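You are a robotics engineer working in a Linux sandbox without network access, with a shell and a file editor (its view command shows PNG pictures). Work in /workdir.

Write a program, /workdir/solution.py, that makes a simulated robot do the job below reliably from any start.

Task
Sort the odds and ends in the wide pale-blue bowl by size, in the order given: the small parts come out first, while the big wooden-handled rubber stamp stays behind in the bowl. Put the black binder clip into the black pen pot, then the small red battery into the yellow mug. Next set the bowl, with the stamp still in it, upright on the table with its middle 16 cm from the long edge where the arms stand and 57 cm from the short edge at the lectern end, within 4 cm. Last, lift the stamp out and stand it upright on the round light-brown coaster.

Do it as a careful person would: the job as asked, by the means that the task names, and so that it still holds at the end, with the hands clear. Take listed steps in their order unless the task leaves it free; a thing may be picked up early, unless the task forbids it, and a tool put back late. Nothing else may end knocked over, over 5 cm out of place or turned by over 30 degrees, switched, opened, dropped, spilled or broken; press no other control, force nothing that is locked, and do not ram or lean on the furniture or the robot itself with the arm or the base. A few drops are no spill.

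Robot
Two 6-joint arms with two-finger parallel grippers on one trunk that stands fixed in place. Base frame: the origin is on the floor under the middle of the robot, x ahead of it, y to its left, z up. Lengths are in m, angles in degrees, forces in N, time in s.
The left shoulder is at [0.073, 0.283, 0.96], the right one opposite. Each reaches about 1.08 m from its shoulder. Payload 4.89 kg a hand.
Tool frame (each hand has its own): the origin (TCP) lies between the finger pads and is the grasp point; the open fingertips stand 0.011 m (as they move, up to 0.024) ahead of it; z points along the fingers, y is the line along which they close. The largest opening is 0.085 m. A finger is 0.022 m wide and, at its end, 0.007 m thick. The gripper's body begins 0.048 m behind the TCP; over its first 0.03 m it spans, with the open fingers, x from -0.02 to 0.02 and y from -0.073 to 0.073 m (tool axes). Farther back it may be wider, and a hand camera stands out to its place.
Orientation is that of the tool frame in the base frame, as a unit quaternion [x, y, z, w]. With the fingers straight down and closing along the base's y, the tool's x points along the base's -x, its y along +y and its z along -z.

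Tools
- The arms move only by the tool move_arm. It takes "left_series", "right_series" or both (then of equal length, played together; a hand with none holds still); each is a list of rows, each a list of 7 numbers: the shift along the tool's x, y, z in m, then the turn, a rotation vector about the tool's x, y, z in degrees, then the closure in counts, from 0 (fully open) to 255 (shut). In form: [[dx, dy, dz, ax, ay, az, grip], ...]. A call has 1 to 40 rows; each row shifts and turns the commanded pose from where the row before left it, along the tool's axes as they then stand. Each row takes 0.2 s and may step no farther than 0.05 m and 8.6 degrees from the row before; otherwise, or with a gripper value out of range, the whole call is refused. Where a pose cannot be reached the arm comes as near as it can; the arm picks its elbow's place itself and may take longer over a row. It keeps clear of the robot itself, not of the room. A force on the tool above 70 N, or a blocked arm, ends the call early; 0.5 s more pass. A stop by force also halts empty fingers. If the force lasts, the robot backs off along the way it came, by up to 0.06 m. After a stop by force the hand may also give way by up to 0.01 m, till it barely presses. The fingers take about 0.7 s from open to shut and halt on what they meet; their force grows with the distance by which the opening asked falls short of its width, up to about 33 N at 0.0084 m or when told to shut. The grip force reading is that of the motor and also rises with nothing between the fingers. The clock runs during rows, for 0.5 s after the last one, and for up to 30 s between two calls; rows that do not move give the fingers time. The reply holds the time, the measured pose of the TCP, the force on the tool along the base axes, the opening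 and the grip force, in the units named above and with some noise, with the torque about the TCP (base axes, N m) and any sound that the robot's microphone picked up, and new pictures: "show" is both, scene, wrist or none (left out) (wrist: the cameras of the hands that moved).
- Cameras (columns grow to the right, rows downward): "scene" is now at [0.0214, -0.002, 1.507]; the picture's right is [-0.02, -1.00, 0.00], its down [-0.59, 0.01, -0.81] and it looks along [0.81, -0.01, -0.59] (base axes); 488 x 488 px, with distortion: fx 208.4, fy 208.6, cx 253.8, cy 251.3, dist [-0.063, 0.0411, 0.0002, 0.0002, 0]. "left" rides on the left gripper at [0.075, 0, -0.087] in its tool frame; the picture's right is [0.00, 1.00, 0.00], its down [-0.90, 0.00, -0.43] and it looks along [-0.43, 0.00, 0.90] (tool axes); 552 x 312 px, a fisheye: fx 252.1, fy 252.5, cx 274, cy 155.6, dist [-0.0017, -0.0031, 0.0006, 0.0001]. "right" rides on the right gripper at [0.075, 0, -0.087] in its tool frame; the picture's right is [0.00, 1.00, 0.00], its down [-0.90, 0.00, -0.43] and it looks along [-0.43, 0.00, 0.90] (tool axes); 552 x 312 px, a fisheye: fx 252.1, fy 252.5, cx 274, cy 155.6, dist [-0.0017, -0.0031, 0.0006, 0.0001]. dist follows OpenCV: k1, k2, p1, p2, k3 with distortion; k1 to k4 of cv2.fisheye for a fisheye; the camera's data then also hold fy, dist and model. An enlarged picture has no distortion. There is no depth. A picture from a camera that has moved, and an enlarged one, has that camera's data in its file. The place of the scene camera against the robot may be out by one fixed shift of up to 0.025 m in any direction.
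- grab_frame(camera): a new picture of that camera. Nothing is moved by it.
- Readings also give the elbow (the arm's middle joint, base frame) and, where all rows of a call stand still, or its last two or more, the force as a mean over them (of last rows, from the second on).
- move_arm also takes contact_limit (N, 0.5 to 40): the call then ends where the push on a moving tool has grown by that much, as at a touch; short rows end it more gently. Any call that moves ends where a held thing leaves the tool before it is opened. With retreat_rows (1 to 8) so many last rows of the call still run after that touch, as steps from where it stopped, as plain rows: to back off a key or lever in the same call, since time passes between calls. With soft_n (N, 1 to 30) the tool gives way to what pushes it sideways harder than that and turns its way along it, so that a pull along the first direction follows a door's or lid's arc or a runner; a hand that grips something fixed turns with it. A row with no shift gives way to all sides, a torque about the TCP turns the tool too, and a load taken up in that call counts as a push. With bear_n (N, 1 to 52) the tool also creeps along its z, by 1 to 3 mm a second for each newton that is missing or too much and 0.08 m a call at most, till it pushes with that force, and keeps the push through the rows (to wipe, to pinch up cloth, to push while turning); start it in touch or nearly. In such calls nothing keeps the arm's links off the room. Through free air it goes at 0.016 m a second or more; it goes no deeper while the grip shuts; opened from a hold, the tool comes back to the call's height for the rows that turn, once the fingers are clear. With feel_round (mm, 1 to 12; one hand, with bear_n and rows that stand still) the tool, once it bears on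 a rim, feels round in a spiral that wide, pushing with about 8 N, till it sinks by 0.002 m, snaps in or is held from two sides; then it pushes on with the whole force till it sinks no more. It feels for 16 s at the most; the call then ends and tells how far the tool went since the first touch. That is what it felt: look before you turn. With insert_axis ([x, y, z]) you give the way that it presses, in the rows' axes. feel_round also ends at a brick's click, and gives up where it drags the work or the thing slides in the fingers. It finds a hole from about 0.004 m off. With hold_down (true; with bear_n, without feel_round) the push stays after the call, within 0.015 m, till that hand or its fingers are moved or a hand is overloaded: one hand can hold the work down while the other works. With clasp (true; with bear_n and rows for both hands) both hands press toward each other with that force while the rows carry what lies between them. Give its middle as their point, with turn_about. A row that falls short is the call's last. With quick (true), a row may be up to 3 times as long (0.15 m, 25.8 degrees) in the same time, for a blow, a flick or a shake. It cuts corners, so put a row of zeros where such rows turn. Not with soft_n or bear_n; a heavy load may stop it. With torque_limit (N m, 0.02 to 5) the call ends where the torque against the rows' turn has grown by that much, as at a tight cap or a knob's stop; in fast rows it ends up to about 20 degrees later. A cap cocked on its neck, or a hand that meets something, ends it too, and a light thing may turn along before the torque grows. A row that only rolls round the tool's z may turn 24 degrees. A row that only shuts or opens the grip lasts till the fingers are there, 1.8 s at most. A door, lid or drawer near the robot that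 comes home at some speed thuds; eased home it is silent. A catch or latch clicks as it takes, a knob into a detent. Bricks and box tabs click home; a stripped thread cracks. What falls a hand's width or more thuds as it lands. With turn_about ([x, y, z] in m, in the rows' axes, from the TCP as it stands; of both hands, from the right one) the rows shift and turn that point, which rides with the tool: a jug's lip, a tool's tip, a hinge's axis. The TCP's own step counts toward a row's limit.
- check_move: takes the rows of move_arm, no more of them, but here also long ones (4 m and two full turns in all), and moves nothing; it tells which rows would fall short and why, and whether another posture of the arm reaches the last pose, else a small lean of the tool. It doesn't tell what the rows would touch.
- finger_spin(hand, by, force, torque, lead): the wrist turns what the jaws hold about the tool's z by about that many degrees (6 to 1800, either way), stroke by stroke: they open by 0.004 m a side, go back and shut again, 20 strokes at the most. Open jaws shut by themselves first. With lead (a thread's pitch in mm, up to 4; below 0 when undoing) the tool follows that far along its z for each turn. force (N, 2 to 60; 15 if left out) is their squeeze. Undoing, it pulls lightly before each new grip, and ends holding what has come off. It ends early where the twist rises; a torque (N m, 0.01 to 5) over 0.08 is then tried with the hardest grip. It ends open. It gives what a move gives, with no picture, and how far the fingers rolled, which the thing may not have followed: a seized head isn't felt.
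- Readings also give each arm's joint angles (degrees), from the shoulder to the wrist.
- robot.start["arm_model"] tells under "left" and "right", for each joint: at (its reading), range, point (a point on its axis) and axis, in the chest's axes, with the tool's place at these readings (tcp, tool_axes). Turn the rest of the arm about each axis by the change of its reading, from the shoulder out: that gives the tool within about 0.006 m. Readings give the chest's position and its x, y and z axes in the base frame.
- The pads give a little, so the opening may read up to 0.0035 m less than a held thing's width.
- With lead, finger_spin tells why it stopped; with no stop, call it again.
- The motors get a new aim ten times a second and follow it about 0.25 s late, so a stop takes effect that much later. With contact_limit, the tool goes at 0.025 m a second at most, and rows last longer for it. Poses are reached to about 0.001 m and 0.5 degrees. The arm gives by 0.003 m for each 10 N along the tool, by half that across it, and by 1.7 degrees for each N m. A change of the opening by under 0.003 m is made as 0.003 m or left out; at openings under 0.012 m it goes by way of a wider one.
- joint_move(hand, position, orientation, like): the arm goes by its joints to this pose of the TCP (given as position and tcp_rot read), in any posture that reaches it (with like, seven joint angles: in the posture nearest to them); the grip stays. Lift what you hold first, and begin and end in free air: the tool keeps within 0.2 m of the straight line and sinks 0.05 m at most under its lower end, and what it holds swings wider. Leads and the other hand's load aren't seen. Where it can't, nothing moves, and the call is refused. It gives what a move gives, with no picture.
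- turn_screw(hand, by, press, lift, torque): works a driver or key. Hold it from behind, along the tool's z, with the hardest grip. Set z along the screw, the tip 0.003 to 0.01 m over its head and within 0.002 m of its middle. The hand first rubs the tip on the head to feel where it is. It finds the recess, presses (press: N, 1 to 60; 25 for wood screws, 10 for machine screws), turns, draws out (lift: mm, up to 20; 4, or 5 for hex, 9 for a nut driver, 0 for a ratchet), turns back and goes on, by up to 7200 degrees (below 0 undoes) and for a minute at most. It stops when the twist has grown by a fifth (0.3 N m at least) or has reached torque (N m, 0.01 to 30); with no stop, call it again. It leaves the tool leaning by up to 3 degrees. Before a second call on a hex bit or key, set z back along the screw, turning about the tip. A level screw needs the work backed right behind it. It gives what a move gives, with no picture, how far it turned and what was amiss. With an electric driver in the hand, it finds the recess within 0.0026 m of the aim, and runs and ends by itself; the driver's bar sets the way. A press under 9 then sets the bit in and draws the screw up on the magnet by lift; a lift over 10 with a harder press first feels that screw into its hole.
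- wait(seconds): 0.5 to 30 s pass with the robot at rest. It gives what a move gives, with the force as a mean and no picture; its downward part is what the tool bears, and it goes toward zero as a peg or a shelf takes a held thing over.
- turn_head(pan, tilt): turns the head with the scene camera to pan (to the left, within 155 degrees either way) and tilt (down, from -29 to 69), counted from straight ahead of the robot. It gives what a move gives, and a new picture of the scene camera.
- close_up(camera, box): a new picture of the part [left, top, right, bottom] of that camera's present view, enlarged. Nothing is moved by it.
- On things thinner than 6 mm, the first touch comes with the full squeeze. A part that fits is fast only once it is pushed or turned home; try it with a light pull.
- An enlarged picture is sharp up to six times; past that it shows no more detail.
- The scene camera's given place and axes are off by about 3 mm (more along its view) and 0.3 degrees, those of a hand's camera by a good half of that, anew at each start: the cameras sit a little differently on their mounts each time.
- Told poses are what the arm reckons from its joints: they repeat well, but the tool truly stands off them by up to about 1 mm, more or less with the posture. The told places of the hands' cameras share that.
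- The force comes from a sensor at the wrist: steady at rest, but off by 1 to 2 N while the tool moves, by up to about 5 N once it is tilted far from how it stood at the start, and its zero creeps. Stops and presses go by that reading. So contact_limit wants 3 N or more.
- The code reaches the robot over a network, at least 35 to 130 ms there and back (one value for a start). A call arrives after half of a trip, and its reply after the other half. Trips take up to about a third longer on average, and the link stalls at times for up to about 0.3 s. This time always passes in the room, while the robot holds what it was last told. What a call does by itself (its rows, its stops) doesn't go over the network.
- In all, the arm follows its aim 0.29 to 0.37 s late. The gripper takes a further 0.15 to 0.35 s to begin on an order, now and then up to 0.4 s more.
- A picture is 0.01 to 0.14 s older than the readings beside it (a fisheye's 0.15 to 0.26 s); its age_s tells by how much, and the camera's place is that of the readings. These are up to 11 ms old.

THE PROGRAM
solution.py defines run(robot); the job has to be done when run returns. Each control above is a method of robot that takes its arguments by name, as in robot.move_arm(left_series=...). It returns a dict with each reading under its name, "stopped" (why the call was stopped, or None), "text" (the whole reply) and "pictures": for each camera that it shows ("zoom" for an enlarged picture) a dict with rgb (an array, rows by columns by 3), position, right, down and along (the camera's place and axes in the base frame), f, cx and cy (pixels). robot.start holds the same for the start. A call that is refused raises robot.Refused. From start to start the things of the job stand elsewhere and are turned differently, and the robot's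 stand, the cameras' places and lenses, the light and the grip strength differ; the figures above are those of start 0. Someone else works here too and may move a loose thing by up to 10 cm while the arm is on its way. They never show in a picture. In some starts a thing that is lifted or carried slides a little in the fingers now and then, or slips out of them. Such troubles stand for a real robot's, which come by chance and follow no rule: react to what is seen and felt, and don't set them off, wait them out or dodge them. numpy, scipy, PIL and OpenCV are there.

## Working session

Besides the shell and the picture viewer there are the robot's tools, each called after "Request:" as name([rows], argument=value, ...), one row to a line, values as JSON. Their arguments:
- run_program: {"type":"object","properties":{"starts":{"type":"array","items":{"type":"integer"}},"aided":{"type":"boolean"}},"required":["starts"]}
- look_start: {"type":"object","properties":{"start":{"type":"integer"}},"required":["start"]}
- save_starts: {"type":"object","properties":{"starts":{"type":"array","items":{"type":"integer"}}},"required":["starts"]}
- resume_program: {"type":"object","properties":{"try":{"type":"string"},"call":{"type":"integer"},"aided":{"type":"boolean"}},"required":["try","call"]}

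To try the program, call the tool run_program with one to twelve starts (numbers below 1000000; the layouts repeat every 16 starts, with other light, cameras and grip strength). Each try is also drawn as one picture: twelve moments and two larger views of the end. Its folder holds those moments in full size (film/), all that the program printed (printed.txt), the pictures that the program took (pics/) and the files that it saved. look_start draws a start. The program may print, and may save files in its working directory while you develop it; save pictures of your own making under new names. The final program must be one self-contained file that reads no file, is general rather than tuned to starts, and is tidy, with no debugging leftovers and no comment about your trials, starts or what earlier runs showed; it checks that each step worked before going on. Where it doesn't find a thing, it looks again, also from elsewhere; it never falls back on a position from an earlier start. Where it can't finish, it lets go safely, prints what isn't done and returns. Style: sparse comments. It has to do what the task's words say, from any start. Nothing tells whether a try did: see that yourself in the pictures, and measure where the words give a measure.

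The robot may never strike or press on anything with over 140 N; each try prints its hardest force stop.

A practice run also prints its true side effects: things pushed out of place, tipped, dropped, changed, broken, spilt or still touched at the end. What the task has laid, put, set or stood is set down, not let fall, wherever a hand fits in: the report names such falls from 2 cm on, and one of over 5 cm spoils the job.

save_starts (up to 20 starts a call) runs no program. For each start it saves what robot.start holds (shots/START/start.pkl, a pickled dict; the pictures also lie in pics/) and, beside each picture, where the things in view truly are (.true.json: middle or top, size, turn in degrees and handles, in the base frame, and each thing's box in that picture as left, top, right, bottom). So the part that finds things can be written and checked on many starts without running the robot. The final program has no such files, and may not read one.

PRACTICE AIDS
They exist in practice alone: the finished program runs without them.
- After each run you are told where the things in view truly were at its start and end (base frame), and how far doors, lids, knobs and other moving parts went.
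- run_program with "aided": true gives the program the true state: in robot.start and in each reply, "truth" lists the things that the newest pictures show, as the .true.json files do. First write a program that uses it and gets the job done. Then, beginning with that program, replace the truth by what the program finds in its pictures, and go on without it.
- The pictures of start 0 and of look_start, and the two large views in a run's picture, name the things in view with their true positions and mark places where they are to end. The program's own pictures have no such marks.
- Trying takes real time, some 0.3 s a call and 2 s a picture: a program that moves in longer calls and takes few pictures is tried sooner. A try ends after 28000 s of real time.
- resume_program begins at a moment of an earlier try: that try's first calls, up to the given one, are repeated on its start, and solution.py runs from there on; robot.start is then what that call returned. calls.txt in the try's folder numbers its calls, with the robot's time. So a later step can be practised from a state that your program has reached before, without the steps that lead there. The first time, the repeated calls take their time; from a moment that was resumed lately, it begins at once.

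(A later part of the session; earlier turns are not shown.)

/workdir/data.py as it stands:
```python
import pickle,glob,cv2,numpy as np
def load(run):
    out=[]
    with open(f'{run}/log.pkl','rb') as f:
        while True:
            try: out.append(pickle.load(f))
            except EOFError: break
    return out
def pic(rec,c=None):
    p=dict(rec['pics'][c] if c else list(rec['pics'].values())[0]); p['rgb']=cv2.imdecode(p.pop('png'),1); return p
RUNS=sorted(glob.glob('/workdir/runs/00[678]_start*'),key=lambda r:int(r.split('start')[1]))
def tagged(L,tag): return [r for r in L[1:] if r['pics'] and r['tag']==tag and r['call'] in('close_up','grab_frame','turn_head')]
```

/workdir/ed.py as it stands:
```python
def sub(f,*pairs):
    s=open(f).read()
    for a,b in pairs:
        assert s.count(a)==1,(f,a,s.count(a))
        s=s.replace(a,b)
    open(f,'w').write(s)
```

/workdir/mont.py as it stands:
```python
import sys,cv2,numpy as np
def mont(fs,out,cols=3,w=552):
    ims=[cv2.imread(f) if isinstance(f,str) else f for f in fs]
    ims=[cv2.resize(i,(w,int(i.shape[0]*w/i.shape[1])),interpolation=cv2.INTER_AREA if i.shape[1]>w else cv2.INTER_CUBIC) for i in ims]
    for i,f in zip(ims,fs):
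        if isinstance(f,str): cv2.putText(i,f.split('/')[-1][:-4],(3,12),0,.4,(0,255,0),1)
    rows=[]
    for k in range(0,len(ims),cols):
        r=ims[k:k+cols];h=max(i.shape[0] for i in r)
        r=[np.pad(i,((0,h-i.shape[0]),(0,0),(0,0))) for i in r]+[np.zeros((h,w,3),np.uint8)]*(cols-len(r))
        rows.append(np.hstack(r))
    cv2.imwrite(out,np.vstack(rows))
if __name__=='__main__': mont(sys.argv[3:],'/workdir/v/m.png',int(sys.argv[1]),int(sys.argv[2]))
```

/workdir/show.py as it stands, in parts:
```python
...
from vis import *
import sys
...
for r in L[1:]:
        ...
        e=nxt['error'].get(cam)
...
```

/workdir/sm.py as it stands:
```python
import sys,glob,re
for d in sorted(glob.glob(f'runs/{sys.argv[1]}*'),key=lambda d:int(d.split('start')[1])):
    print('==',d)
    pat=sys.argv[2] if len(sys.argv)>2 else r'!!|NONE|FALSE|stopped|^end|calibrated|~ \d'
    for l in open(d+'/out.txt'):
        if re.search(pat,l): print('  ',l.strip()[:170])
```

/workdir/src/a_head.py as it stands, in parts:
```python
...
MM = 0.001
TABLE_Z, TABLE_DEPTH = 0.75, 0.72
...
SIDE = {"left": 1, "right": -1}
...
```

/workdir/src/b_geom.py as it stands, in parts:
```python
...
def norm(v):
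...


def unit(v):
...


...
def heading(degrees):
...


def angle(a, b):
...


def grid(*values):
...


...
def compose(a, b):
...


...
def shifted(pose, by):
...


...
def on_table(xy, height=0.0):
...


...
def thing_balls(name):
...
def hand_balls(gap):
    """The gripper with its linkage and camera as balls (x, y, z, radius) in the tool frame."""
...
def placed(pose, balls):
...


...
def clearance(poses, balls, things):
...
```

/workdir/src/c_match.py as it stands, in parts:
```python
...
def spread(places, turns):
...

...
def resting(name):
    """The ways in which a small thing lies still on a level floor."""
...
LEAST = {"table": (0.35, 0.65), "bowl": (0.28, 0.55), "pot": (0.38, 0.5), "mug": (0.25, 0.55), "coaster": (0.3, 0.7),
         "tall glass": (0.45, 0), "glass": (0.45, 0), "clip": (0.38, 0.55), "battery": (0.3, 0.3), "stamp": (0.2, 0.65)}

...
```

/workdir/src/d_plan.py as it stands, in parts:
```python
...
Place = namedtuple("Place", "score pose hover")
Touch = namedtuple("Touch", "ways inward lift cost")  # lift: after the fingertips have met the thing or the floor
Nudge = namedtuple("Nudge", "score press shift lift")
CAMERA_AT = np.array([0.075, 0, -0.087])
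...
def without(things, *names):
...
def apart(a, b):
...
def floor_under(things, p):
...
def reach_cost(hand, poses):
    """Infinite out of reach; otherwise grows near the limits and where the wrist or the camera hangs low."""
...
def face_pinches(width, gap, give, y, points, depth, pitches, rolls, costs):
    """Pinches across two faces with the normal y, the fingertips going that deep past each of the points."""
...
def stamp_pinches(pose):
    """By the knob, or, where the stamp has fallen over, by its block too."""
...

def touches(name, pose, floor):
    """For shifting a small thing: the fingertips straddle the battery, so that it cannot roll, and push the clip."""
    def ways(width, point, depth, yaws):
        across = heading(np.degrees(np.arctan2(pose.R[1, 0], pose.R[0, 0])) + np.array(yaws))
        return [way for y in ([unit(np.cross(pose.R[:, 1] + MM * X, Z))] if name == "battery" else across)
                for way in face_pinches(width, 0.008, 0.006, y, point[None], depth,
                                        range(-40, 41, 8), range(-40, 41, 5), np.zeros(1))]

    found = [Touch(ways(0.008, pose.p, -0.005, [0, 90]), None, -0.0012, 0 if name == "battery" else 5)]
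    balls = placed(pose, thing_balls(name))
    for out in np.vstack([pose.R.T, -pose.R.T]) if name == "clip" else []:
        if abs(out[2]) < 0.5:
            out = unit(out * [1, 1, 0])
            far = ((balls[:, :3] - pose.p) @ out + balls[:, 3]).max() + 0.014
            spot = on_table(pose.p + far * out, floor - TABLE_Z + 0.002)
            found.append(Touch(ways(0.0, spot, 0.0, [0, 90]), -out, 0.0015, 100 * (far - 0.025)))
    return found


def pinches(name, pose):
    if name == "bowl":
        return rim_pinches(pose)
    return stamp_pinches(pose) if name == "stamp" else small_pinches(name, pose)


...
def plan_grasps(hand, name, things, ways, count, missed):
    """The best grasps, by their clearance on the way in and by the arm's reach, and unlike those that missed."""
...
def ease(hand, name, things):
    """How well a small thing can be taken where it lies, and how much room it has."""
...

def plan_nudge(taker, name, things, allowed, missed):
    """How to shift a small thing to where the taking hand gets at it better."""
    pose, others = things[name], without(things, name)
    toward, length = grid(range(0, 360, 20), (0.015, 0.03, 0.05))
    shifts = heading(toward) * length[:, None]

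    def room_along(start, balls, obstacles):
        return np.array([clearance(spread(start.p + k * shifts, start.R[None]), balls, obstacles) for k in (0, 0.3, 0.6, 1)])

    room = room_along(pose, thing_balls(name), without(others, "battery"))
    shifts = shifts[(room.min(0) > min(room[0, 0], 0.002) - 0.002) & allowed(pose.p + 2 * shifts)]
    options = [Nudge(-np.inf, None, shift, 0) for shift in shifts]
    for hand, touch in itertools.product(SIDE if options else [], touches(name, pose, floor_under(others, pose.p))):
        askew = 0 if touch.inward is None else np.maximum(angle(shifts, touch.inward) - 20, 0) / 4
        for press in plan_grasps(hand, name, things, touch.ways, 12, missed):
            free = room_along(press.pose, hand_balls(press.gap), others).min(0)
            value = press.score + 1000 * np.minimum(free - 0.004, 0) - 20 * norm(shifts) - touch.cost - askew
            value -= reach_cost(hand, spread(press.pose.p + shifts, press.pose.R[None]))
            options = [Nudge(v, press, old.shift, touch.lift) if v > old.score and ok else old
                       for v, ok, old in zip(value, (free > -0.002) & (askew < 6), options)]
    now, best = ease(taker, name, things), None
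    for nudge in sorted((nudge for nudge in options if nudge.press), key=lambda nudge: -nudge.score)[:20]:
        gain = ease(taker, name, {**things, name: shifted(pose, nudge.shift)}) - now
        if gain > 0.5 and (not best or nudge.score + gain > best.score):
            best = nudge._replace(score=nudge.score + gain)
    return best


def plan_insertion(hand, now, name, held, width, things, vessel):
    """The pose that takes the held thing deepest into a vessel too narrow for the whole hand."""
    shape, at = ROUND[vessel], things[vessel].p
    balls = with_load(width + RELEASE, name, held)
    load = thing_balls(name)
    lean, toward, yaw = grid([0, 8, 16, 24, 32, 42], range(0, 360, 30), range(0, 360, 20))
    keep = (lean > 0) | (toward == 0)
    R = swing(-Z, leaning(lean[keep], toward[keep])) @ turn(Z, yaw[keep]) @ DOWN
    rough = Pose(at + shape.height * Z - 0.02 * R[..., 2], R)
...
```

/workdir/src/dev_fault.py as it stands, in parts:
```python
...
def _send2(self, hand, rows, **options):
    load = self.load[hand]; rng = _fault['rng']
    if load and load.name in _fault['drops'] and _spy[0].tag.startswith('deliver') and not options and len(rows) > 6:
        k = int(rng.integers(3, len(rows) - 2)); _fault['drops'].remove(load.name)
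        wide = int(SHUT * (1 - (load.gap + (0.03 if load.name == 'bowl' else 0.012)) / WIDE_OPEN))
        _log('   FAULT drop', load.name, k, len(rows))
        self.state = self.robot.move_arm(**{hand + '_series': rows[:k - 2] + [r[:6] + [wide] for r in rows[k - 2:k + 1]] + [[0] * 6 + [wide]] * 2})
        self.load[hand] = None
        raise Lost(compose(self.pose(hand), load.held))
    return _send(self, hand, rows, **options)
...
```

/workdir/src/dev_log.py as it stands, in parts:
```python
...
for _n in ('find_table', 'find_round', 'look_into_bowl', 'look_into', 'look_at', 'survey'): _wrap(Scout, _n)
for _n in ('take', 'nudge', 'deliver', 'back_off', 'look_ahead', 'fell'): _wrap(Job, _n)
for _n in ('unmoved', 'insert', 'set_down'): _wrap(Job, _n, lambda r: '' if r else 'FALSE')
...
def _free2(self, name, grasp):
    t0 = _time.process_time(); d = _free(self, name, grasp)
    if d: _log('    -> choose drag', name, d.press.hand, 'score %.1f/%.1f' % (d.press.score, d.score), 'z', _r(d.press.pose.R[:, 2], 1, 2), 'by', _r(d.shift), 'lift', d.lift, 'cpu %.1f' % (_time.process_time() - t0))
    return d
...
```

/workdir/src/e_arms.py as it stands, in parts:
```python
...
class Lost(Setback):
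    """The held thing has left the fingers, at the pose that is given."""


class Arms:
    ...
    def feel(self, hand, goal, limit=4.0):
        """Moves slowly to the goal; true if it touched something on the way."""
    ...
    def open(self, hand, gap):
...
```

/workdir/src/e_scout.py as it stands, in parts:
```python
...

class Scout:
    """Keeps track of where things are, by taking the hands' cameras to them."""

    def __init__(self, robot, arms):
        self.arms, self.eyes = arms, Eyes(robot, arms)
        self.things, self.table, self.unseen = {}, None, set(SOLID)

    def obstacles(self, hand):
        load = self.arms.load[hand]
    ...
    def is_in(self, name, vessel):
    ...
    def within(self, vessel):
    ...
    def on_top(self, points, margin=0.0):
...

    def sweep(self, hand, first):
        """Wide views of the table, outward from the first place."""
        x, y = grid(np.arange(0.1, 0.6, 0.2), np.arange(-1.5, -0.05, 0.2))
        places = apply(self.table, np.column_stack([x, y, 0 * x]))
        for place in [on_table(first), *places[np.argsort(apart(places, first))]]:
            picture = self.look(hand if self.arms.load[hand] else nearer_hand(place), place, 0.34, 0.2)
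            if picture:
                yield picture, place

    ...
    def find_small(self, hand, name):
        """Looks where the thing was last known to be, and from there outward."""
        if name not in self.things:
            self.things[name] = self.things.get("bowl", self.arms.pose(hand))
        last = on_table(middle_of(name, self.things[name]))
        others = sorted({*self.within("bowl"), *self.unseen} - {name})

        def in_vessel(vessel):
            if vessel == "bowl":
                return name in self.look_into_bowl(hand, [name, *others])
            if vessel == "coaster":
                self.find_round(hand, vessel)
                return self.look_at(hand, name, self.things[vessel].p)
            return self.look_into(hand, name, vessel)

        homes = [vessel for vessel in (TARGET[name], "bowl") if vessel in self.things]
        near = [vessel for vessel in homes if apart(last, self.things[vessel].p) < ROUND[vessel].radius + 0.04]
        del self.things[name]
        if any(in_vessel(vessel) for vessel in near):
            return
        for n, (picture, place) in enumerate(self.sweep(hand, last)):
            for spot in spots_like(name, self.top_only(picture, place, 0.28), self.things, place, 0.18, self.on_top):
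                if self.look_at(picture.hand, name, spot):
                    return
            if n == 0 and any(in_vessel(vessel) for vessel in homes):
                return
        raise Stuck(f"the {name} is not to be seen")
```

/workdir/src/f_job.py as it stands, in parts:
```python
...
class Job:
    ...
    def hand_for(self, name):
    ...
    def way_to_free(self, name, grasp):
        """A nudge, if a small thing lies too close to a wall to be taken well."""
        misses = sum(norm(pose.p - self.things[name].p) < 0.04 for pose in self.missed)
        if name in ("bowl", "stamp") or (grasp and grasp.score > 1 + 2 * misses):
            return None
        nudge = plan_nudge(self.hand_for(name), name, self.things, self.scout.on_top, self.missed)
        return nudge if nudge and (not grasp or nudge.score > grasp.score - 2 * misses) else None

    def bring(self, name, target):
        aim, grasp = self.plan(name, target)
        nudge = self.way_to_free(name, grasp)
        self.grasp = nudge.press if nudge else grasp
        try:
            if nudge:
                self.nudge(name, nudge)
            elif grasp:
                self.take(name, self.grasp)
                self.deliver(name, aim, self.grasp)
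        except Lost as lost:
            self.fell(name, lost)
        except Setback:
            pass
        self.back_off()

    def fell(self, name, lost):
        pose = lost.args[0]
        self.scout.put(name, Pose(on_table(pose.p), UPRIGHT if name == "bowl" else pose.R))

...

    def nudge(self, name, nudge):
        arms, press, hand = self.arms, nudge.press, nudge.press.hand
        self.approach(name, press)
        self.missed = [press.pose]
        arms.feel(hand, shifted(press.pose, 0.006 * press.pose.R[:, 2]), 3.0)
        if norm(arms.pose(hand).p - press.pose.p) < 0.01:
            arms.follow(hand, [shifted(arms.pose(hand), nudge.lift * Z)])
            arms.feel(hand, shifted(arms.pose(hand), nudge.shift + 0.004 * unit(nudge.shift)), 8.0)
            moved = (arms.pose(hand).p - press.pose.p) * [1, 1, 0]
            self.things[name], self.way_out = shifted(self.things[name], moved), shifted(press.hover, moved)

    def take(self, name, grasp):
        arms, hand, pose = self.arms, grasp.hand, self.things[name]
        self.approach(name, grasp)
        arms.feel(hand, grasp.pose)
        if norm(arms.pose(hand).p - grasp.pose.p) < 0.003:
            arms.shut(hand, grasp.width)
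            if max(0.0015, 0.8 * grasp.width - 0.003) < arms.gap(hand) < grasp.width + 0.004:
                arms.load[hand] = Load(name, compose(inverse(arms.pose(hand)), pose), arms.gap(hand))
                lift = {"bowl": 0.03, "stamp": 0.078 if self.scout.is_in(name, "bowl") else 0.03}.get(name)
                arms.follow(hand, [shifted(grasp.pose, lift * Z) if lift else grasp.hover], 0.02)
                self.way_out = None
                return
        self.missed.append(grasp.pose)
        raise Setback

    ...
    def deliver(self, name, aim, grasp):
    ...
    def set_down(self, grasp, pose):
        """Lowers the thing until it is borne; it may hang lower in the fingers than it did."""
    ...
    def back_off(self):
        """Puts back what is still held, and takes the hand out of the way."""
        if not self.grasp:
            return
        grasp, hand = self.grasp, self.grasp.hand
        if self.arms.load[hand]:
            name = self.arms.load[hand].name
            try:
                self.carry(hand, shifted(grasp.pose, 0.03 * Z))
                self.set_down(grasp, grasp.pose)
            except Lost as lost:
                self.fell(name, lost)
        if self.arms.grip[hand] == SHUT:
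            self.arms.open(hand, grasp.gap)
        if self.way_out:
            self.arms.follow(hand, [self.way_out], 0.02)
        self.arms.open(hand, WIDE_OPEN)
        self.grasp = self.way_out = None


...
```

```bash
cd /workdir && grep -n "look_into_bowl\|battery\|nudge" runs/016_start3/out.txt | sed -n 1,40p | cut -c1-130; python show.py 016_start3 3 480 65 67 74 77 79 157 159
```

```text
27: 27.9 #15 look_into_bowl left
36:       19 battery ok  0.59 0.68 [0.742, 0.087, 0.759] tilt 15 err [0.9, 3.2, -2.0]
69:114.1 #48 look_ahead battery
72:118.8 #50 look_into_bowl left
77:       54 battery ok  0.55 0.63 [0.742, 0.086, 0.761] tilt 0 err [0.8, 2.1, 0.2]
78:    -> choose battery mug left score 3.9/-1.4 at [0.743, 0.063, 0.782] z [-0.07, 0.07, -1.0] w 0.014 cpu 2.3
79:124.6 #54 take battery
81:       57 battery ok  0.55 0.58 [0.742, 0.087, 0.761] tilt 0 err [1.1, 3.0, 0.2]
83:   ~ truth battery [0.741, 0.085, 0.761] -> [0.749, 0.077, 0.86] 0.0 90 call 60
84:146.7 #60 deliver battery
85:   FAULT drop battery 4 13
86:   ~ truth battery [0.749, 0.077, 0.86] -> [0.762, 0.064, 0.761] -108.0 90 call 61
89:   !! deliver battery Lost 
90:148.9 #61 fell battery
92:151.6 #63 look_into_bowl right
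100:       68 battery ok  0.52 0.58 [0.763, 0.065, 0.761] tilt 0 err [0.8, 1.5, 0.2]
101:    -> choose battery mug NONE cpu 1.1
102:    -> choose battery bowl NONE cpu 3.0
103:    -> choose drag battery left score 0.3/5.2 z [0.31, 0.08, -0.95] by [-14.1, 5.1, 0.0] lift -0.0012 cpu 3.7
104:168.4 #68 nudge battery
106:       74 battery ok  0.51 0.58 [0.763, 0.066, 0.761] tilt 0 err [1.3, 1.7, 0.2]
107:   ~ truth battery [0.762, 0.064, 0.761] -> [0.763, 0.067, 0.761] -108.0 90 call 75
109:   ~ truth battery [0.763, 0.067, 0.761] -> [0.759, 0.063, 0.761] -110.0 90 call 77
113:205.2 #79 look_into_bowl left
118:       83 battery ok  0.55 0.60 [0.76, 0.065, 0.761] tilt 0 err [0.8, 2.1, 0.2]
119:    -> choose battery mug NONE cpu 1.1
120:    -> choose battery bowl NONE cpu 2.8
121:    -> choose drag battery left score -1.0/3.2 z [0.41, -0.06, -0.91] by [-15.0, 0.0, 0.0] lift -0.0012 cpu 3.9
122:210.5 #83 nudge battery
124:       86 battery ok  0.52 0.69 [0.76, 0.065, 0.761] tilt 0 err [1.4, 2.0, 0.2]
127:   ~ truth battery [0.761, 0.064, 0.761] -> [0.758, 0.061, 0.761] -113.0 90 call 89
130:236.8 #91 look_into_bowl left
135:       95 battery ok  0.52 0.60 [0.759, 0.063, 0.761] tilt 0 err [0.6, 1.7, 0.2]
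136:    -> choose battery mug NONE cpu 1.2
137:    -> choose battery bowl NONE cpu 3.0
138:    -> choose drag battery left score -0.0/5.1 z [0.32, 0.05, -0.95] by [-14.1, 5.1, 0.0] lift -0.0012 cpu 3.7
139:242.1 #95 nudge battery
141:       98 battery ok  0.47 0.60 [0.759, 0.063, 0.761] tilt 0 err [0.8, 1.8, 0.2]
144:268.2 #103 look_into_bowl left
149:       107 battery ok  0.55 0.59 [0.758, 0.062, 0.761] tilt 0 err [0.5, 1.4, 0.2]
```

View /workdir/v/m.png

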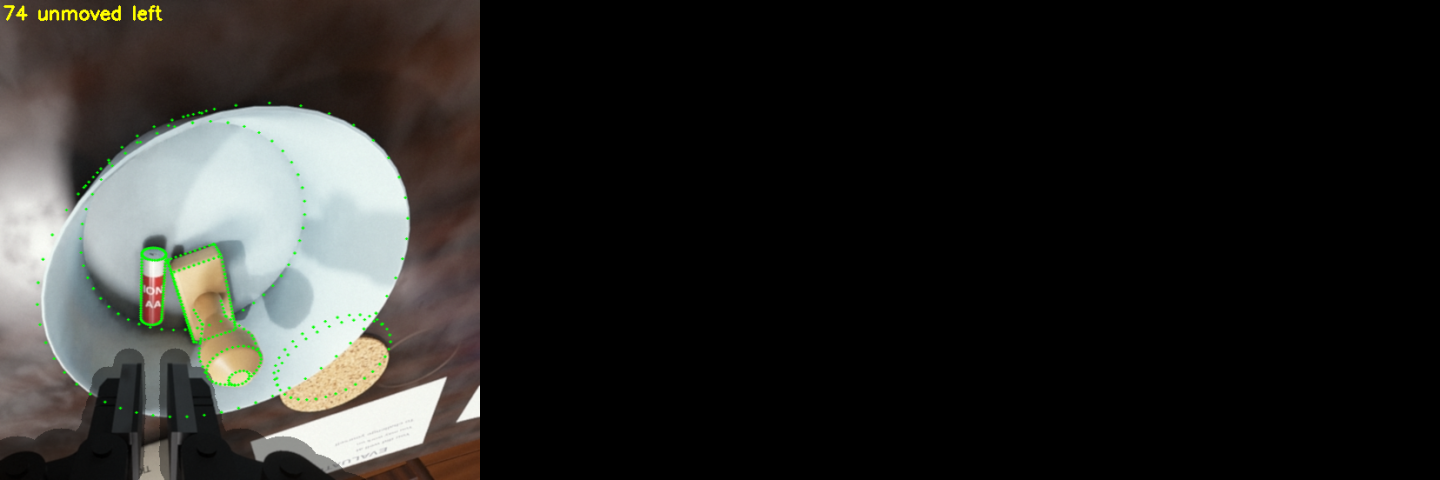

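```bash
cd /workdir && cat > t24.py <<'E'
from vis import *
import sys
L=load(glob.glob(f'runs/{sys.argv[1]}')[0])
for n in map(int,sys.argv[2:]):
    r=L[n]; q=r['reply']
    for h in SIDE:
        if h+'_series' in r['kw']:
            rows=np.array(r['kw'][h+'_series'])
            print(n,r['tag'],h,len(rows),rows[:,:3].sum(0)*1e3,{k:v for k,v in r['kw'].items() if 'series' not in k},np.array(q[h+'_position'])*1e3,q[h+'_ft_force'],q[h+'_finger_gap'],(q['stopped'] or '')[:260])
E
python t24.py 016_start3 73 75 76 77 78 87 88 89 145 146 147 157 158 159; grep -l "choose drag" runs/*/out.txt; python sm.py 015 'choose drag|truth (battery|clip|bowl)' | grep -A4 drag | cut -c1-150
```

```text
73 nudge battery left 3 [ 1.3 -2.3 -1.1] {} [723.   55.6 881.8] [-0.3, -0.7, 0.4] 0.0088 
75 nudge battery left 10 [  0.3   0.1 103.9] {'contact_limit': 3.0} [751.7  62.6 794.5] [-0.2, -0.9, 0.8] 0.0088 stopped in row 9 (left hand): the force on the tool changed by as much as was asked; the commanded pose now lies on the row's line, as far along as the tool got
76 nudge battery left 2 [ 0.3 -0.2  1.1] {} [751.7  62.5 794.3] [0.1, -0.7, 1.7] 0.0088 
77 nudge battery left 4 [18.3  1.2 -5.1] {'contact_limit': 8.0} [733.7  68.8 794.1] [0.0, -1.0, 0.4] 0.0088 
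78 back_off  left 9 [  1.3  -0.8 -93.1] {} [702.8  61.9 881.2] [0.2, -0.3, 0.2] 0.0088 
87 nudge battery left 10 [ -0.    0.1 108.7] {'contact_limit': 3.0} [744.2  67.4 796.2] [0.0, -1.7, 0.7] 0.0068 stopped in row 9 (left hand): the force on the tool changed by as much as was asked; the commanded pose now lies on the row's line, as far along as the tool got
88 nudge battery left 2 [ 0.5 -0.1  1.1] {} [744.1  67.3 795.5] [0.2, -1.3, 0.9] 0.0068 
89 nudge battery left 4 [16.3 -5.8 -7.8] {'contact_limit': 8.0} [724.6  67.7 796. ] [0.9, -1.2, 0.3] 0.0068 
145 nudge battery left 10 [  0.2  -0.1 103.6] {'contact_limit': 3.0} [748.7  58.8 791.8] [0.5, -0.8, 2.8] 0.0088 stopped in row 10 (left hand): the force on the tool changed by as much as was asked; the commanded pose now lies on the row's line, as far along as the tool got
146 nudge battery left 2 [ 0.3 -0.2  1.1] {} [748.5  58.7 791.7] [0.6, -0.6, 3.9] 0.0088 
147 nudge battery left 4 [18.2 -0.9 -5.4] {'contact_limit': 8.0} [730.5  65.7 791.7] [1.6, -0.8, 4.1] 0.0088 
157 nudge battery left 10 [ -0.1   0.  101.9] {'contact_limit': 3.0} [731.4  68.8 795.6] [0.3, -0.1, 0.5] 0.0073 stopped in row 9 (left hand): the force on the tool changed by as much as was asked; the commanded pose now lies on the row's line, as far along as the tool got
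158 nudge battery left 2 [ 0.3 -0.1  1.1] {} [731.4  68.8 794.8] [0.1, -0.4, 0.9] 0.0073 
159 nudge battery left 5 [32.5 -2.6 -9.6] {'contact_limit': 8.0} [699.1  80.7 794.8] [0.9, -1.2, 1.7] 0.0073 
runs/015_start0/out.txt
runs/015_start3/out.txt
runs/015_start7/out.txt
runs/016_start3/out.txt
   -> choose drag clip left score 6.8/19.7 z [0.12, 0.07, -0.99] by [-47.0, 17.1, 0.0] cpu 5.0
   -> choose drag clip left score 6.3/18.5 z [0.15, 0.24, -0.96] by [-28.2, -10.3, 0.0] cpu 5.3
   ~ truth clip [0.882, 0.146, 0.752] -> [0.872, 0.143, 0.752] -151.0 166 call 66
   -> choose drag clip left score 6.9/18.4 z [0.0, 0.0, -1.0] by [-28.2, 10.3, 0.0] cpu 5.8
   -> choose drag clip left score 6.6/18.0 z [0.26, -0.08, -0.96] by [-28.2, 10.3, 0.0] cpu 5.3
   -> choose drag clip left score 6.9/18.6 z [0.0, 0.0, -1.0] by [-30.0, 0.0, 0.0] cpu 5.7
   ~ truth clip [0.872, 0.144, 0.752] -> [0.854, 0.15, 0.752] -152.0 166 call 108
   ~ truth clip [0.853, 0.15, 0.752] -> [0.858, 0.151, 0.752] -152.0 166 call 121
   ~ truth clip [0.858, 0.151, 0.752] -> [0.826, 0.194, 0.853] -153.0 166 call 122
   ~ truth clip [0.826, 0.194, 0.853] -> [0.936, 0.182, 0.884] -130.0 174 call 123
--
   -> choose drag clip left score 6.8/20.3 z [0.07, 0.12, -0.99] by [5.2, -29.5, 0.0] cpu 5.4
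   ~ truth clip [0.813, 0.364, 0.758] -> [0.818, 0.335, 0.758] 58.0 0 call 44
   ~ truth clip [0.819, 0.336, 0.758] -> [0.838, 0.323, 0.86] 58.0 0 call 58
   ~ truth clip [0.838, 0.323, 0.86] -> [0.833, 0.418, 0.881] 130.0 12 call 59
   ~ truth clip [0.833, 0.418, 0.881] -> [0.834, 0.417, 0.812] 130.0 12 call 61
--
   -> choose drag battery left score 6.1/15.2 z [-0.03, -0.37, -0.93] by [2.6, 14.8, 0.0] cpu 7.6
   ~ truth battery [0.768, 0.063, 0.761] -> [0.766, 0.074, 0.761] -141.0 90 call 86
   -> choose drag battery left score 6.8/11.1 z [-0.07, -0.06, -1.0] by [2.6, 14.8, 0.0] cpu 8.7
   ~ truth battery [0.766, 0.074, 0.761] -> [0.77, 0.088, 0.761] -140.0 90 call 98
   ~ truth battery [0.772, 0.09, 0.761] -> [0.782, 0.099, 0.861] -141.0 90 call 110
   ~ truth battery [0.782, 0.099, 0.861] -> [0.621, -0.082, 0.764] -21.0 90 call 111
   ~ truth bowl [0.799, 0.101, 0.783] -> [0.798, 0.1, 0.814] 2.0 0 call 133
```

```bash
cd /workdir && grep -n -B3 -A12 "stamp NO  0.62 0.43\|stamp NO  0.39 0.58" runs/01[3-9]*/out.txt | cut -c1-160 | head -70; cat t13.py
```

```text
runs/015_start1/out.txt-187-305.4 #132 find_round left coaster
runs/015_start1/out.txt-188-       134 coaster ok  0.84 1.00 [1.037, 0.03, 0.75]  err [1.6, -1.6]
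runs/015_start1/out.txt-189-307.5 #134 look_at left stamp
runs/015_start1/out.txt:190:       138 stamp NO  0.62 0.43 [1.03, 0.102, 0.767] tilt 89 err [0.9, -1.7, 2.6]
runs/015_start1/out.txt-191-       140 stamp ok  0.54 0.52 [1.03, 0.103, 0.765] tilt 90 err [1.3, -0.3, 0.0]
runs/015_start1/out.txt-192-321.6 #140 look_at left stamp
runs/015_start1/out.txt-193-       144 stamp ok  0.44 0.89 [1.03, 0.103, 0.765] tilt 90 err [1.0, -0.5, 0.0]
runs/015_start1/out.txt-194-    -> choose stamp spare left score 3.9/-3.2 at [0.999, 0.104, 0.783] z [0.46, 0.11, -0.88] w 0.017 cpu 0.3
runs/015_start1/out.txt-195-329.9 #144 take stamp
runs/015_start1/out.txt-196-358.5 #146 unmoved left
runs/015_start1/out.txt-197-       147 stamp ok  0.49 0.77 [1.03, 0.103, 0.765] tilt 90 err [0.5, -0.3, 0.0]
runs/015_start1/out.txt-198-    shut 0.0167
runs/015_start1/out.txt-199-   ~ truth stamp [1.021, 0.139, 0.765] -> [1.02, 0.139, 0.795] -166.0 90 call 150
runs/015_start1/out.txt-200-368.4 #150 deliver stamp
runs/015_start1/out.txt-201-   ~ truth stamp [1.02, 0.139, 0.795] -> [0.849, 0.027, 0.805] 180.0 90 call 151
runs/015_start1/out.txt-202-371.9 #151 set_down 
--
runs/016_start10/out.txt-203-415.2 #167 back_off 
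runs/016_start10/out.txt-204-       171 stamp ok  0.20 0.79 [0.793, 0.056, 0.75] tilt 0 err [-7.6, 6.2, 0.5]
runs/016_start10/out.txt-205-422.1 #171 look_at left stamp
runs/016_start10/out.txt:206:       175 stamp NO  0.39 0.58 [0.803, 0.051, 0.75] tilt 0 err [2.1, 1.4, 0.5]
runs/016_start10/out.txt-207-       175 stamp ok  0.39 0.58 [0.803, 0.051, 0.75] tilt 0 err [2.1, 1.4, 0.5]
runs/016_start10/out.txt-208-       175 stamp ok  0.30 0.63 [0.841, 0.038, 0.784] tilt 105 err [6.0, 2.2, -14.3]
runs/016_start10/out.txt-209-428.0 #175 look_at left stamp
runs/016_start10/out.txt-210-       179 stamp NO  0.33 0.65 [0.803, 0.05, 0.75] tilt 0 err [2.4, 0.5, 0.5]
runs/016_start10/out.txt-211-       179 stamp ok  0.33 0.65 [0.803, 0.05, 0.75] tilt 0 err [2.4, 0.5, 0.5]
runs/016_start10/out.txt-212-       183 stamp ok  0.36 0.85 [0.803, 0.051, 0.75] tilt 0 err [2.1, 0.5, 0.5]
runs/016_start10/out.txt-213-    -> choose stamp coaster left score 7.0/11.0 at [0.803, 0.05, 0.812] z [0.36, -0.21, -0.91] w 0.030 cpu 0.2
runs/016_start10/out.txt-214-445.7 #183 take stamp
runs/016_start10/out.txt-215-451.2 #185 unmoved left
runs/016_start10/out.txt-216-       186 stamp ok  0.36 0.73 [0.803, 0.051, 0.75] tilt 0 err [1.7, 0.8, 0.5]
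runs/016_start10/out.txt-217-    shut 0.0295
runs/016_start10/out.txt-218-   ~ truth stamp [0.802, 0.052, 0.789] -> [0.802, 0.051, 0.818] 149.0 0 call 189
# offline feasibility of fallen things at random places
from vis import *
import sys
for f in ['e_arms','e_eyes','e_scout','f_job']: exec(open(f'/workdir/src/{f}.py').read())
def job_of(s):
    J=Job.__new__(Job); J.scout=Scout.__new__(Scout); T=J.things=J.scout.things=dict(things_of(s)); J.missed=[]; b=T['bowl'].p.copy(); J.spare=b
    T['glass']=Pose(b+[-.14,.43,0],UPRIGHT); T['tall glass']=Pose(b+[.08,-.25,0],UPRIGHT); J.scout.table=Pose(b+[-.27,.78,0],UPRIGHT)
    T['mug']=Pose(T['mug'].p,turn(Z,s*77.))
    return J,T,b
def free(name,T,pose): 
    b=thing_balls(name); return clearance(pose,b,{k:v for k,v in T.items() if k not in(name,'coaster')})
if __name__=='__main__':
  rng=np.random.default_rng(int(sys.argv[2])); name=sys.argv[1]
  for i in range(int(sys.argv[3])):
    s=rng.integers(16); J,T,b=job_of(s); T.pop('clip')
    if name!='clip': T.pop('battery')
    if name=='stamp': T['bowl']=Pose(b+[-.11,.21,0],UPRIGHT)
    a,c=T['bowl'].p,T[TARGET[name]].p
    if name=='clip': T['battery']=things_of(s)['battery']
    while True:
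        p=a+(c-a)*rng.uniform(-.1,1.1)+np.append(rng.normal(size=2)*.05,0); p[2]=floor_under(T,p)
        Rs=resting(name); R=turn(Z,rng.uniform(0,15))@Rs[rng.integers(24 if name=='stamp' else 0,len(Rs))]
        pose=pick_out(lying(name,p[None],R[None]),0)
        if 0<free(name,T,pose)<(1 if name=='stamp' else .012) and not (name!='stamp' and apart(p,c)<.04) and apart(p,T['pot'].p)>.04 and J.scout.on_top(p[None])[0]: break
    T[name]=pose; t0=time.time(); steps=[]
    for k in range(4):
        aim,g=J.plan(name,TARGET[name]); target=aim.target; d=J.way_to_free(name,g)
        if d:
            steps.append('[%s] drag%s %.1f/%.1f lean %d by %d'%('%.1f'%g.score if g else '-','-top' if d.lift<0 else '-side',d.press.score,d.score,angle(d.press.pose.R[:,2],-Z),norm(d.shift)*1e3)); T[name]=shifted(T[name],d.shift); continue
        if g is None:
            steps.append('NONE'); import pickle; pickle.dump(({k:tuple(v) for k,v in T.items()},s),open(f'/tmp/none_{name}{i}.pkl','wb')); steps.append(f'#{i}'); break
        held=compose(inverse(g.pose),T[name]); pl=plan_placing(name,g,held,T,aim)
        steps.append('%s %s w%d (%.1f) %d/%d'%(target,g.hand[0],g.width*1e3,g.score,angle(g.pose.R[:,2],-Z),angle(pl.pose.R[:,2],-Z))); T[name]=compose(pl.pose,held)
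        if target==TARGET[name]: break
    print(s,np.round(p[:2],2).tolist(),'tilt %d'%angle(R[:,2],Z),'in' if apart(p,a)<.08 else '','cl %d'%(free(name,T,pose)*1e3),' | '.join(steps),'%.0fs'%(time.time()-t0),flush=True)
```

```bash
cd /workdir && cat > /tmp/e1.py <<'E'
from ed import sub
import re
s=open('src/d_plan.py').read()
a=s.index('def touches('); b=s.index('def pinches(')
s=s[:a]+'''def fingertip_ways(width, point, depth, closings):
    return [way for y in closings for way in face_pinches(width, 0.008, 0.006, y, point[None], depth,
                                                          range(-40, 41, 8), range(-40, 41, 5), np.zeros(1))]


def touches(name, pose, floor):
    """Ways to shift a thing: the stamp by its knob, the battery straddled so that it cannot roll, the clip by a side."""
    if name == "stamp":
        return [Touch(stamp_pinches(pose), None, 0.004, 0)]
    if name == "battery":
        across = unit(np.cross(pose.R[:, 1] + MM * X, Z))
        astride = fingertip_ways(0.008, pose.p, -0.005, [across])
        return [Touch(astride, toward, -0.0012, cost) for toward, cost in ((across, 0), (-across, 0), (None, 5))]
    closings = heading(np.degrees(np.arctan2(pose.R[1, 0], pose.R[0, 0])) + np.array([0, 90]))
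    found = [Touch(fingertip_ways(0.008, pose.p, -0.005, closings), None, -0.0012, 5)]
    balls = placed(pose, thing_balls(name))
    for normal in np.vstack([pose.R.T, -pose.R.T]):
        if abs(normal[2]) < 0.5:
            out = unit(normal * [1, 1, 0])
            far = ((balls[:, :3] - pose.p) @ out + balls[:, 3]).max() + 0.014
            spot = on_table(pose.p + far * out, floor - TABLE_Z + 0.002)
            found.append(Touch(fingertip_ways(0.0, spot, 0.0, closings), -out, 0.0015, 100 * (far - 0.025)))
    return found


'''+s[b:]
a=s.index('def plan_nudge('); b=s.index('def plan_insertion(')
s=s[:a]+'''def nudges(name, things, allowed, missed):
    """The best ways to shift a thing along clear paths."""
    pose, others = things[name], without(things, name)
    toward, length = grid(range(0, 360, 20), (0.015, 0.03, 0.05))
    shifts = heading(toward) * length[:, None]

    def room_along(start, balls, obstacles):
        return np.array([clearance(spread(start.p + k * shifts, start.R[None]), balls, obstacles) for k in (0, 0.3, 0.6, 1)])

    room = room_along(pose, thing_balls(name), without(others, "battery") if name == "clip" else others)
    shifts = shifts[(room.min(0) > min(room[0, 0], 0.002) - 0.002) & (room[-1] > 0.004) & allowed(pose.p + 2 * shifts)]
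    options = [Nudge(-np.inf, name, None, shift, 0) for shift in shifts]
    for hand, touch in itertools.product(SIDE if options else [], touches(name, pose, floor_under(others, pose.p))):
        askew = 0 if touch.toward is None else np.maximum(angle(shifts, touch.toward) - 20, 0) / 4
        for press in plan_grasps(hand, name, things, touch.ways, 12, missed):
            free = room_along(press.pose, hand_balls(press.gap), others).min(0)
            value = press.score + 1000 * np.minimum(free - 0.004, 0) - 20 * norm(shifts) - touch.cost - askew
            value -= reach_cost(hand, spread(press.pose.p + shifts, press.pose.R[None]))
            options = [Nudge(v, name, press, old.shift, touch.lift) if v > old.score and ok else old
                       for v, ok, old in zip(value, (free > -0.002) & (askew < 6), options)]
    return sorted((nudge for nudge in options if nudge.press), key=lambda nudge: -nudge.score)[:20]


def plan_nudge(taker, name, things, options):
    """Of these nudges, the one after which the hand gets at the small thing best."""
    now, best = ease(taker, name, things), None
    for nudge in options:
        gain = ease(taker, name, {**things, nudge.name: shifted(things[nudge.name], nudge.shift)}) - now
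        if gain > 0.5 and (not best or nudge.score + gain > best.score):
            best = nudge._replace(score=nudge.score + gain)
    return best


'''+s[b:]
open('src/d_plan.py','w').write(s)
sub('src/d_plan.py',('"ways inward lift cost"','"ways toward lift cost"'),('"score press shift lift"','"score name press shift lift"'))
sub('src/c_match.py',('"clip": (0.38, 0.55)','"clip": (0.38, 0.42)'))
sub('src/f_job.py',
('''        """A nudge, if a small thing lies too close to a wall to be taken well."""''','''        """A nudge, if a small thing lies too close to a wall or to the stamp to be taken well."""'''),
('''        nudge = plan_nudge(self.hand_for(name), name, self.things, self.scout.on_top, self.missed)
''','''        movable = [name, "stamp"] if {name, "stamp"} <= set(self.scout.within("bowl")) else [name]
        options = [nudge for thing in movable for nudge in nudges(thing, self.things, self.scout.on_top, self.missed)]
        nudge = plan_nudge(self.hand_for(name), name, self.things, options)
'''),
('''            if nudge:
                self.nudge(name, nudge)
            elif grasp:
                self.take(name, self.grasp)
                self.deliver(name, aim, self.grasp)
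        except Lost as lost:
            self.fell(name, lost)
''','''            if nudge:
                (self.move_aside if nudge.name == "stamp" else self.push)(nudge)
            elif grasp:
                self.take(name, grasp, 0.078 if name == "stamp" and self.scout.is_in(name, "bowl") else LIFT.get(name))
                self.deliver(name, aim, grasp)
        except Lost as lost:
            self.fell(*lost.args)
'''),
('''    def fell(self, name, lost):
        pose = lost.args[0]
''','''    def fell(self, name, pose):
'''),
('''    def nudge(self, name, nudge):
        arms, press, hand = self.arms, nudge.press, nudge.press.hand
''','''    def move_aside(self, nudge):
        """Shifts the stamp within the bowl, just clear of its floor."""
        grasp, self.missed = nudge.press, []
        self.take(nudge.name, grasp, nudge.lift)
        there = shifted(grasp.pose, nudge.shift)
        self.arms.feel(grasp.hand, shifted(there, nudge.lift * Z))
        self.set_down(grasp, there)

    def push(self, nudge):
        arms, name, press, hand = self.arms, nudge.name, nudge.press, nudge.press.hand
'''),
('''    def take(self, name, grasp):''','''    def take(self, name, grasp, lift):'''),
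('''                lift = {"bowl": 0.03, "stamp": 0.078 if self.scout.is_in(name, "bowl") else 0.03}.get(name)
''',''),
('''            name = self.arms.load[hand].name
            try:''','''            try:'''),
('''                self.fell(name, lost)
        if self.arms.grip''','''                self.fell(*lost.args)
        if self.arms.grip'''),
('YAWS =','LIFT = {"bowl": 0.03, "stamp": 0.03}\nYAWS ='),
)
sub('src/e_arms.py',('raise Lost(compose(','raise Lost(load.name, compose('),('The held thing has left the fingers, at the pose that is given.','The held thing has left the fingers; its name and its last pose are given.'))
sub('src/dev_fault.py',('raise Lost(compose(','raise Lost(load.name, compose('))
sub('src/dev_log.py',("'take', 'nudge',","'take', 'push', 'move_aside',"),("'    -> choose drag', name,","'    -> choose drag', d.name,"))
sub('src/e_scout.py',
('''class Scout:''','''STRAY = {"clip": 0.2, "battery": 0.65, "stamp": 0.4}  # how far from where it was last known a thing can have got


class Scout:'''),
('''    def sweep(self, hand, first):''','''    def sweep(self, hand, first, reach=np.inf):'''),
('''        for place in [on_table(first), *places[''','''        places = places[apart(places, first) < reach + 0.08]
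        for place in [on_table(first), *places['''),
('''        homes = [vessel''','''        def possible(points):
            return self.on_top(points) & (apart(points, last) < STRAY[name])

        homes = [vessel'''),
('self.sweep(hand, last))','self.sweep(hand, last, STRAY[name]))'),
('place, 0.18, self.on_top):','place, 0.18, possible):'),
)
sub('t13.py',("steps.append('[%s] drag%s","steps.append(d.name+'[%s] drag%s"),("T[name]=shifted(T[name],d.shift)","T[d.name]=shifted(T[d.name],d.shift)"),
("        Rs=resting(name)","        if len(sys.argv)>4 and apart(p,a)>.066: continue\n        Rs=resting(name)"),("rng.uniform(-.1,1.1)","rng.uniform(-.1,1.1)*(len(sys.argv)<5)"))
E
PYTHONPATH=. python /tmp/e1.py && (timeout 550 python t13.py battery 1 24 in > /tmp/a.txt & timeout 550 python t13.py clip 1 24 in > /tmp/b.txt; wait; cat /tmp/a.txt /tmp/b.txt)
```

```text
7 [0.78, 0.13] tilt 0 in cl 9 mug l w14 (6.0) 11/0 3s
6 [0.8, 0.05] tilt 0 in cl 3 battery[-3.9] drag-top 4.7/9.4 lean 12 by 29 | mug r w14 (3.3) 11/0 32s
12 [0.77, 0.05] tilt 0 in cl 5 mug r w14 (6.8) 0/0 3s
0 [0.81, -0.03] tilt 0 in cl 0 battery[-2.3] drag-top 6.4/15.2 lean 9 by 30 | mug r w14 (6.8) 0/0 35s
15 [0.81, 0.0] tilt 0 in cl 5 battery[-2.2] drag-top 6.3/7.9 lean 18 by 50 | mug r w14 (6.8) 0/0 39s
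6 [0.86, 0.08] tilt 0 in cl 17 stamp[-1.6] drag-side 7.0/13.5 lean 25 by 50 | mug r w14 (5.1) 11/7 27s
4 [0.79, 0.02] tilt 0 in cl 7 mug r w14 (5.1) 12/7 3s
11 [0.79, 0.03] tilt 0 in cl 2 mug r w14 (2.5) 11/15 3s
6 [0.83, 0.04] tilt 0 in cl 2 mug r w14 (4.6) 0/23 3s
1 [0.8, -0.02] tilt 0 in cl 0 battery[-4.4] drag-top 4.6/9.9 lean 9 by 50 | mug r w14 (5.4) 3/0 33s
13 [0.79, 0.02] tilt 0 in cl 14 stamp[-3.4] drag-side 7.0/17.0 lean 0 by 50 | mug r w14 (6.7) 0/0 23s
5 [0.75, 0.12] tilt 0 in cl 3 mug l w14 (6.2) 3/7 3s
2 [0.81, 0.08] tilt 0 in cl 11 mug r w14 (4.5) 8/23 2s
4 [0.79, 0.04] tilt 0 in cl 5 battery[-0.9] drag-top 2.7/5.0 lean 9 by 15 | mug r w14 (3.1) 14/7 27s
13 [0.79, 0.02] tilt 0 in cl 7 stamp[-2.6] drag-side 7.0/15.3 lean 0 by 29 | mug r w14 (6.5) 3/0 25s
8 [0.83, 0.1] tilt 0 in cl 7 mug r w14 (2.5) 8/7 2s
5 [0.74, 0.1] tilt 0 in cl 6 mug l w14 (1.9) 11/15 4s
11 [0.78, 0.1] tilt 0 in cl 1 battery[-] drag-top 5.9/17.1 lean 26 by 15 | mug l w14 (5.5) 11/0 28s
1 [0.82, -0.02] tilt 0 in cl 7 mug r w14 (6.8) 0/0 2s
3 [0.72, 0.07] tilt 0 in cl 5 mug l w14 (1.5) 14/0 2s
2 [0.77, 0.06] tilt 0 in cl 1 mug r w14 (6.8) 0/0 2s
3 [0.72, 0.09] tilt 0 in cl 9 mug l w14 (6.0) 8/0 2s
10 [0.78, 0.07] tilt 0 in cl 3 mug r w14 (6.7) 0/0 2s
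8 [0.82, 0.08] tilt 0 in cl 4 mug r w14 (6.1) 8/0 2s
7 [0.77, 0.13] tilt 101 in cl 10 pot l w32 (5.9) 16/0 3s
12 [0.81, 0.0] tilt 101 in cl 1 clip[-2.9] drag-top 6.9/8.8 lean 0 by 15 | pot l w32 (5.5) 0/0 29s
4 [0.81, 0.09] tilt 101 in cl 6 pot l w17 (6.7) 11/0 3s
2 [0.79, 0.08] tilt 101 in cl 7 pot l w32 (6.8) 0/15 3s
0 [0.81, -0.02] tilt 101 in cl 6 pot l w32 (3.9) 12/7 2s
15 [0.82, 0.09] tilt 101 in cl 0 pot l w17 (2.8) 9/0 3s
1 [0.81, -0.0] tilt 0 in cl 3 NONE | #6 9s
10 [0.75, 0.04] tilt 0 in cl 1 clip[-] drag-top 7.0/8.9 lean 0 by 30 | pot l w32 (2.2) 11/15 15s
12 [0.77, 0.04] tilt 0 in cl 0 clip[-] drag-top 6.8/3.1 lean 7 by 14 | pot l w32 (-0.2) 8/31 26s
9 [0.86, 0.04] tilt 101 in cl 1 clip[-3.4] drag-top 6.8/12.0 lean 4 by 29 | pot l w32 (6.9) 0/7 28s
4 [0.78, 0.1] tilt 101 in cl 0 clip[-2.4] drag-top 6.7/11.5 lean 9 by 14 | pot l w32 (6.4) 7/0 34s
13 [0.78, 0.09] tilt 101 in cl 0 pot l w17 (3.5) 23/0 3s
15 [0.83, 0.1] tilt 101 in cl 2 clip[-1.8] drag-top 6.3/8.6 lean 21 by 50 | pot l w17 (6.5) 8/0 29s
12 [0.77, 0.02] tilt 101 in cl 1 clip[0.3] drag-top 7.0/8.7 lean 0 by 29 | pot l w32 (6.8) 0/0 20s
4 [0.75, 0.05] tilt 0 in cl 0 clip[-] drag-top 6.8/4.5 lean 7 by 29 | pot l w32 (1.2) 3/0 13s
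0 [0.84, 0.04] tilt 0 in cl 4 NONE | #15 8s
13 [0.78, 0.08] tilt 0 in cl 0 pot l w32 (2.5) 12/0 2s
0 [0.83, 0.03] tilt 101 in cl 5 pot l w32 (6.7) 3/7 3s
8 [0.87, 0.14] tilt 0 in cl 1 NONE | #18 6s
5 [0.73, 0.13] tilt 101 in cl 7 pot l w17 (6.6) 13/0 3s
0 [0.82, 0.0] tilt 101 in cl 0 pot l w17 (5.7) 12/7 3s
15 [0.83, 0.08] tilt 101 in cl 2 pot l w17 (2.3) 4/0 2s
6 [0.86, 0.09] tilt 0 in cl 0 clip[-] drag-top 6.8/2.2 lean 4 by 15 | NONE | #22 13s
2 [0.83, 0.09] tilt 101 in cl 2 clip[-] drag-top 6.7/12.5 lean 9 by 50 | pot l w17 (6.7) 11/15 23s
```

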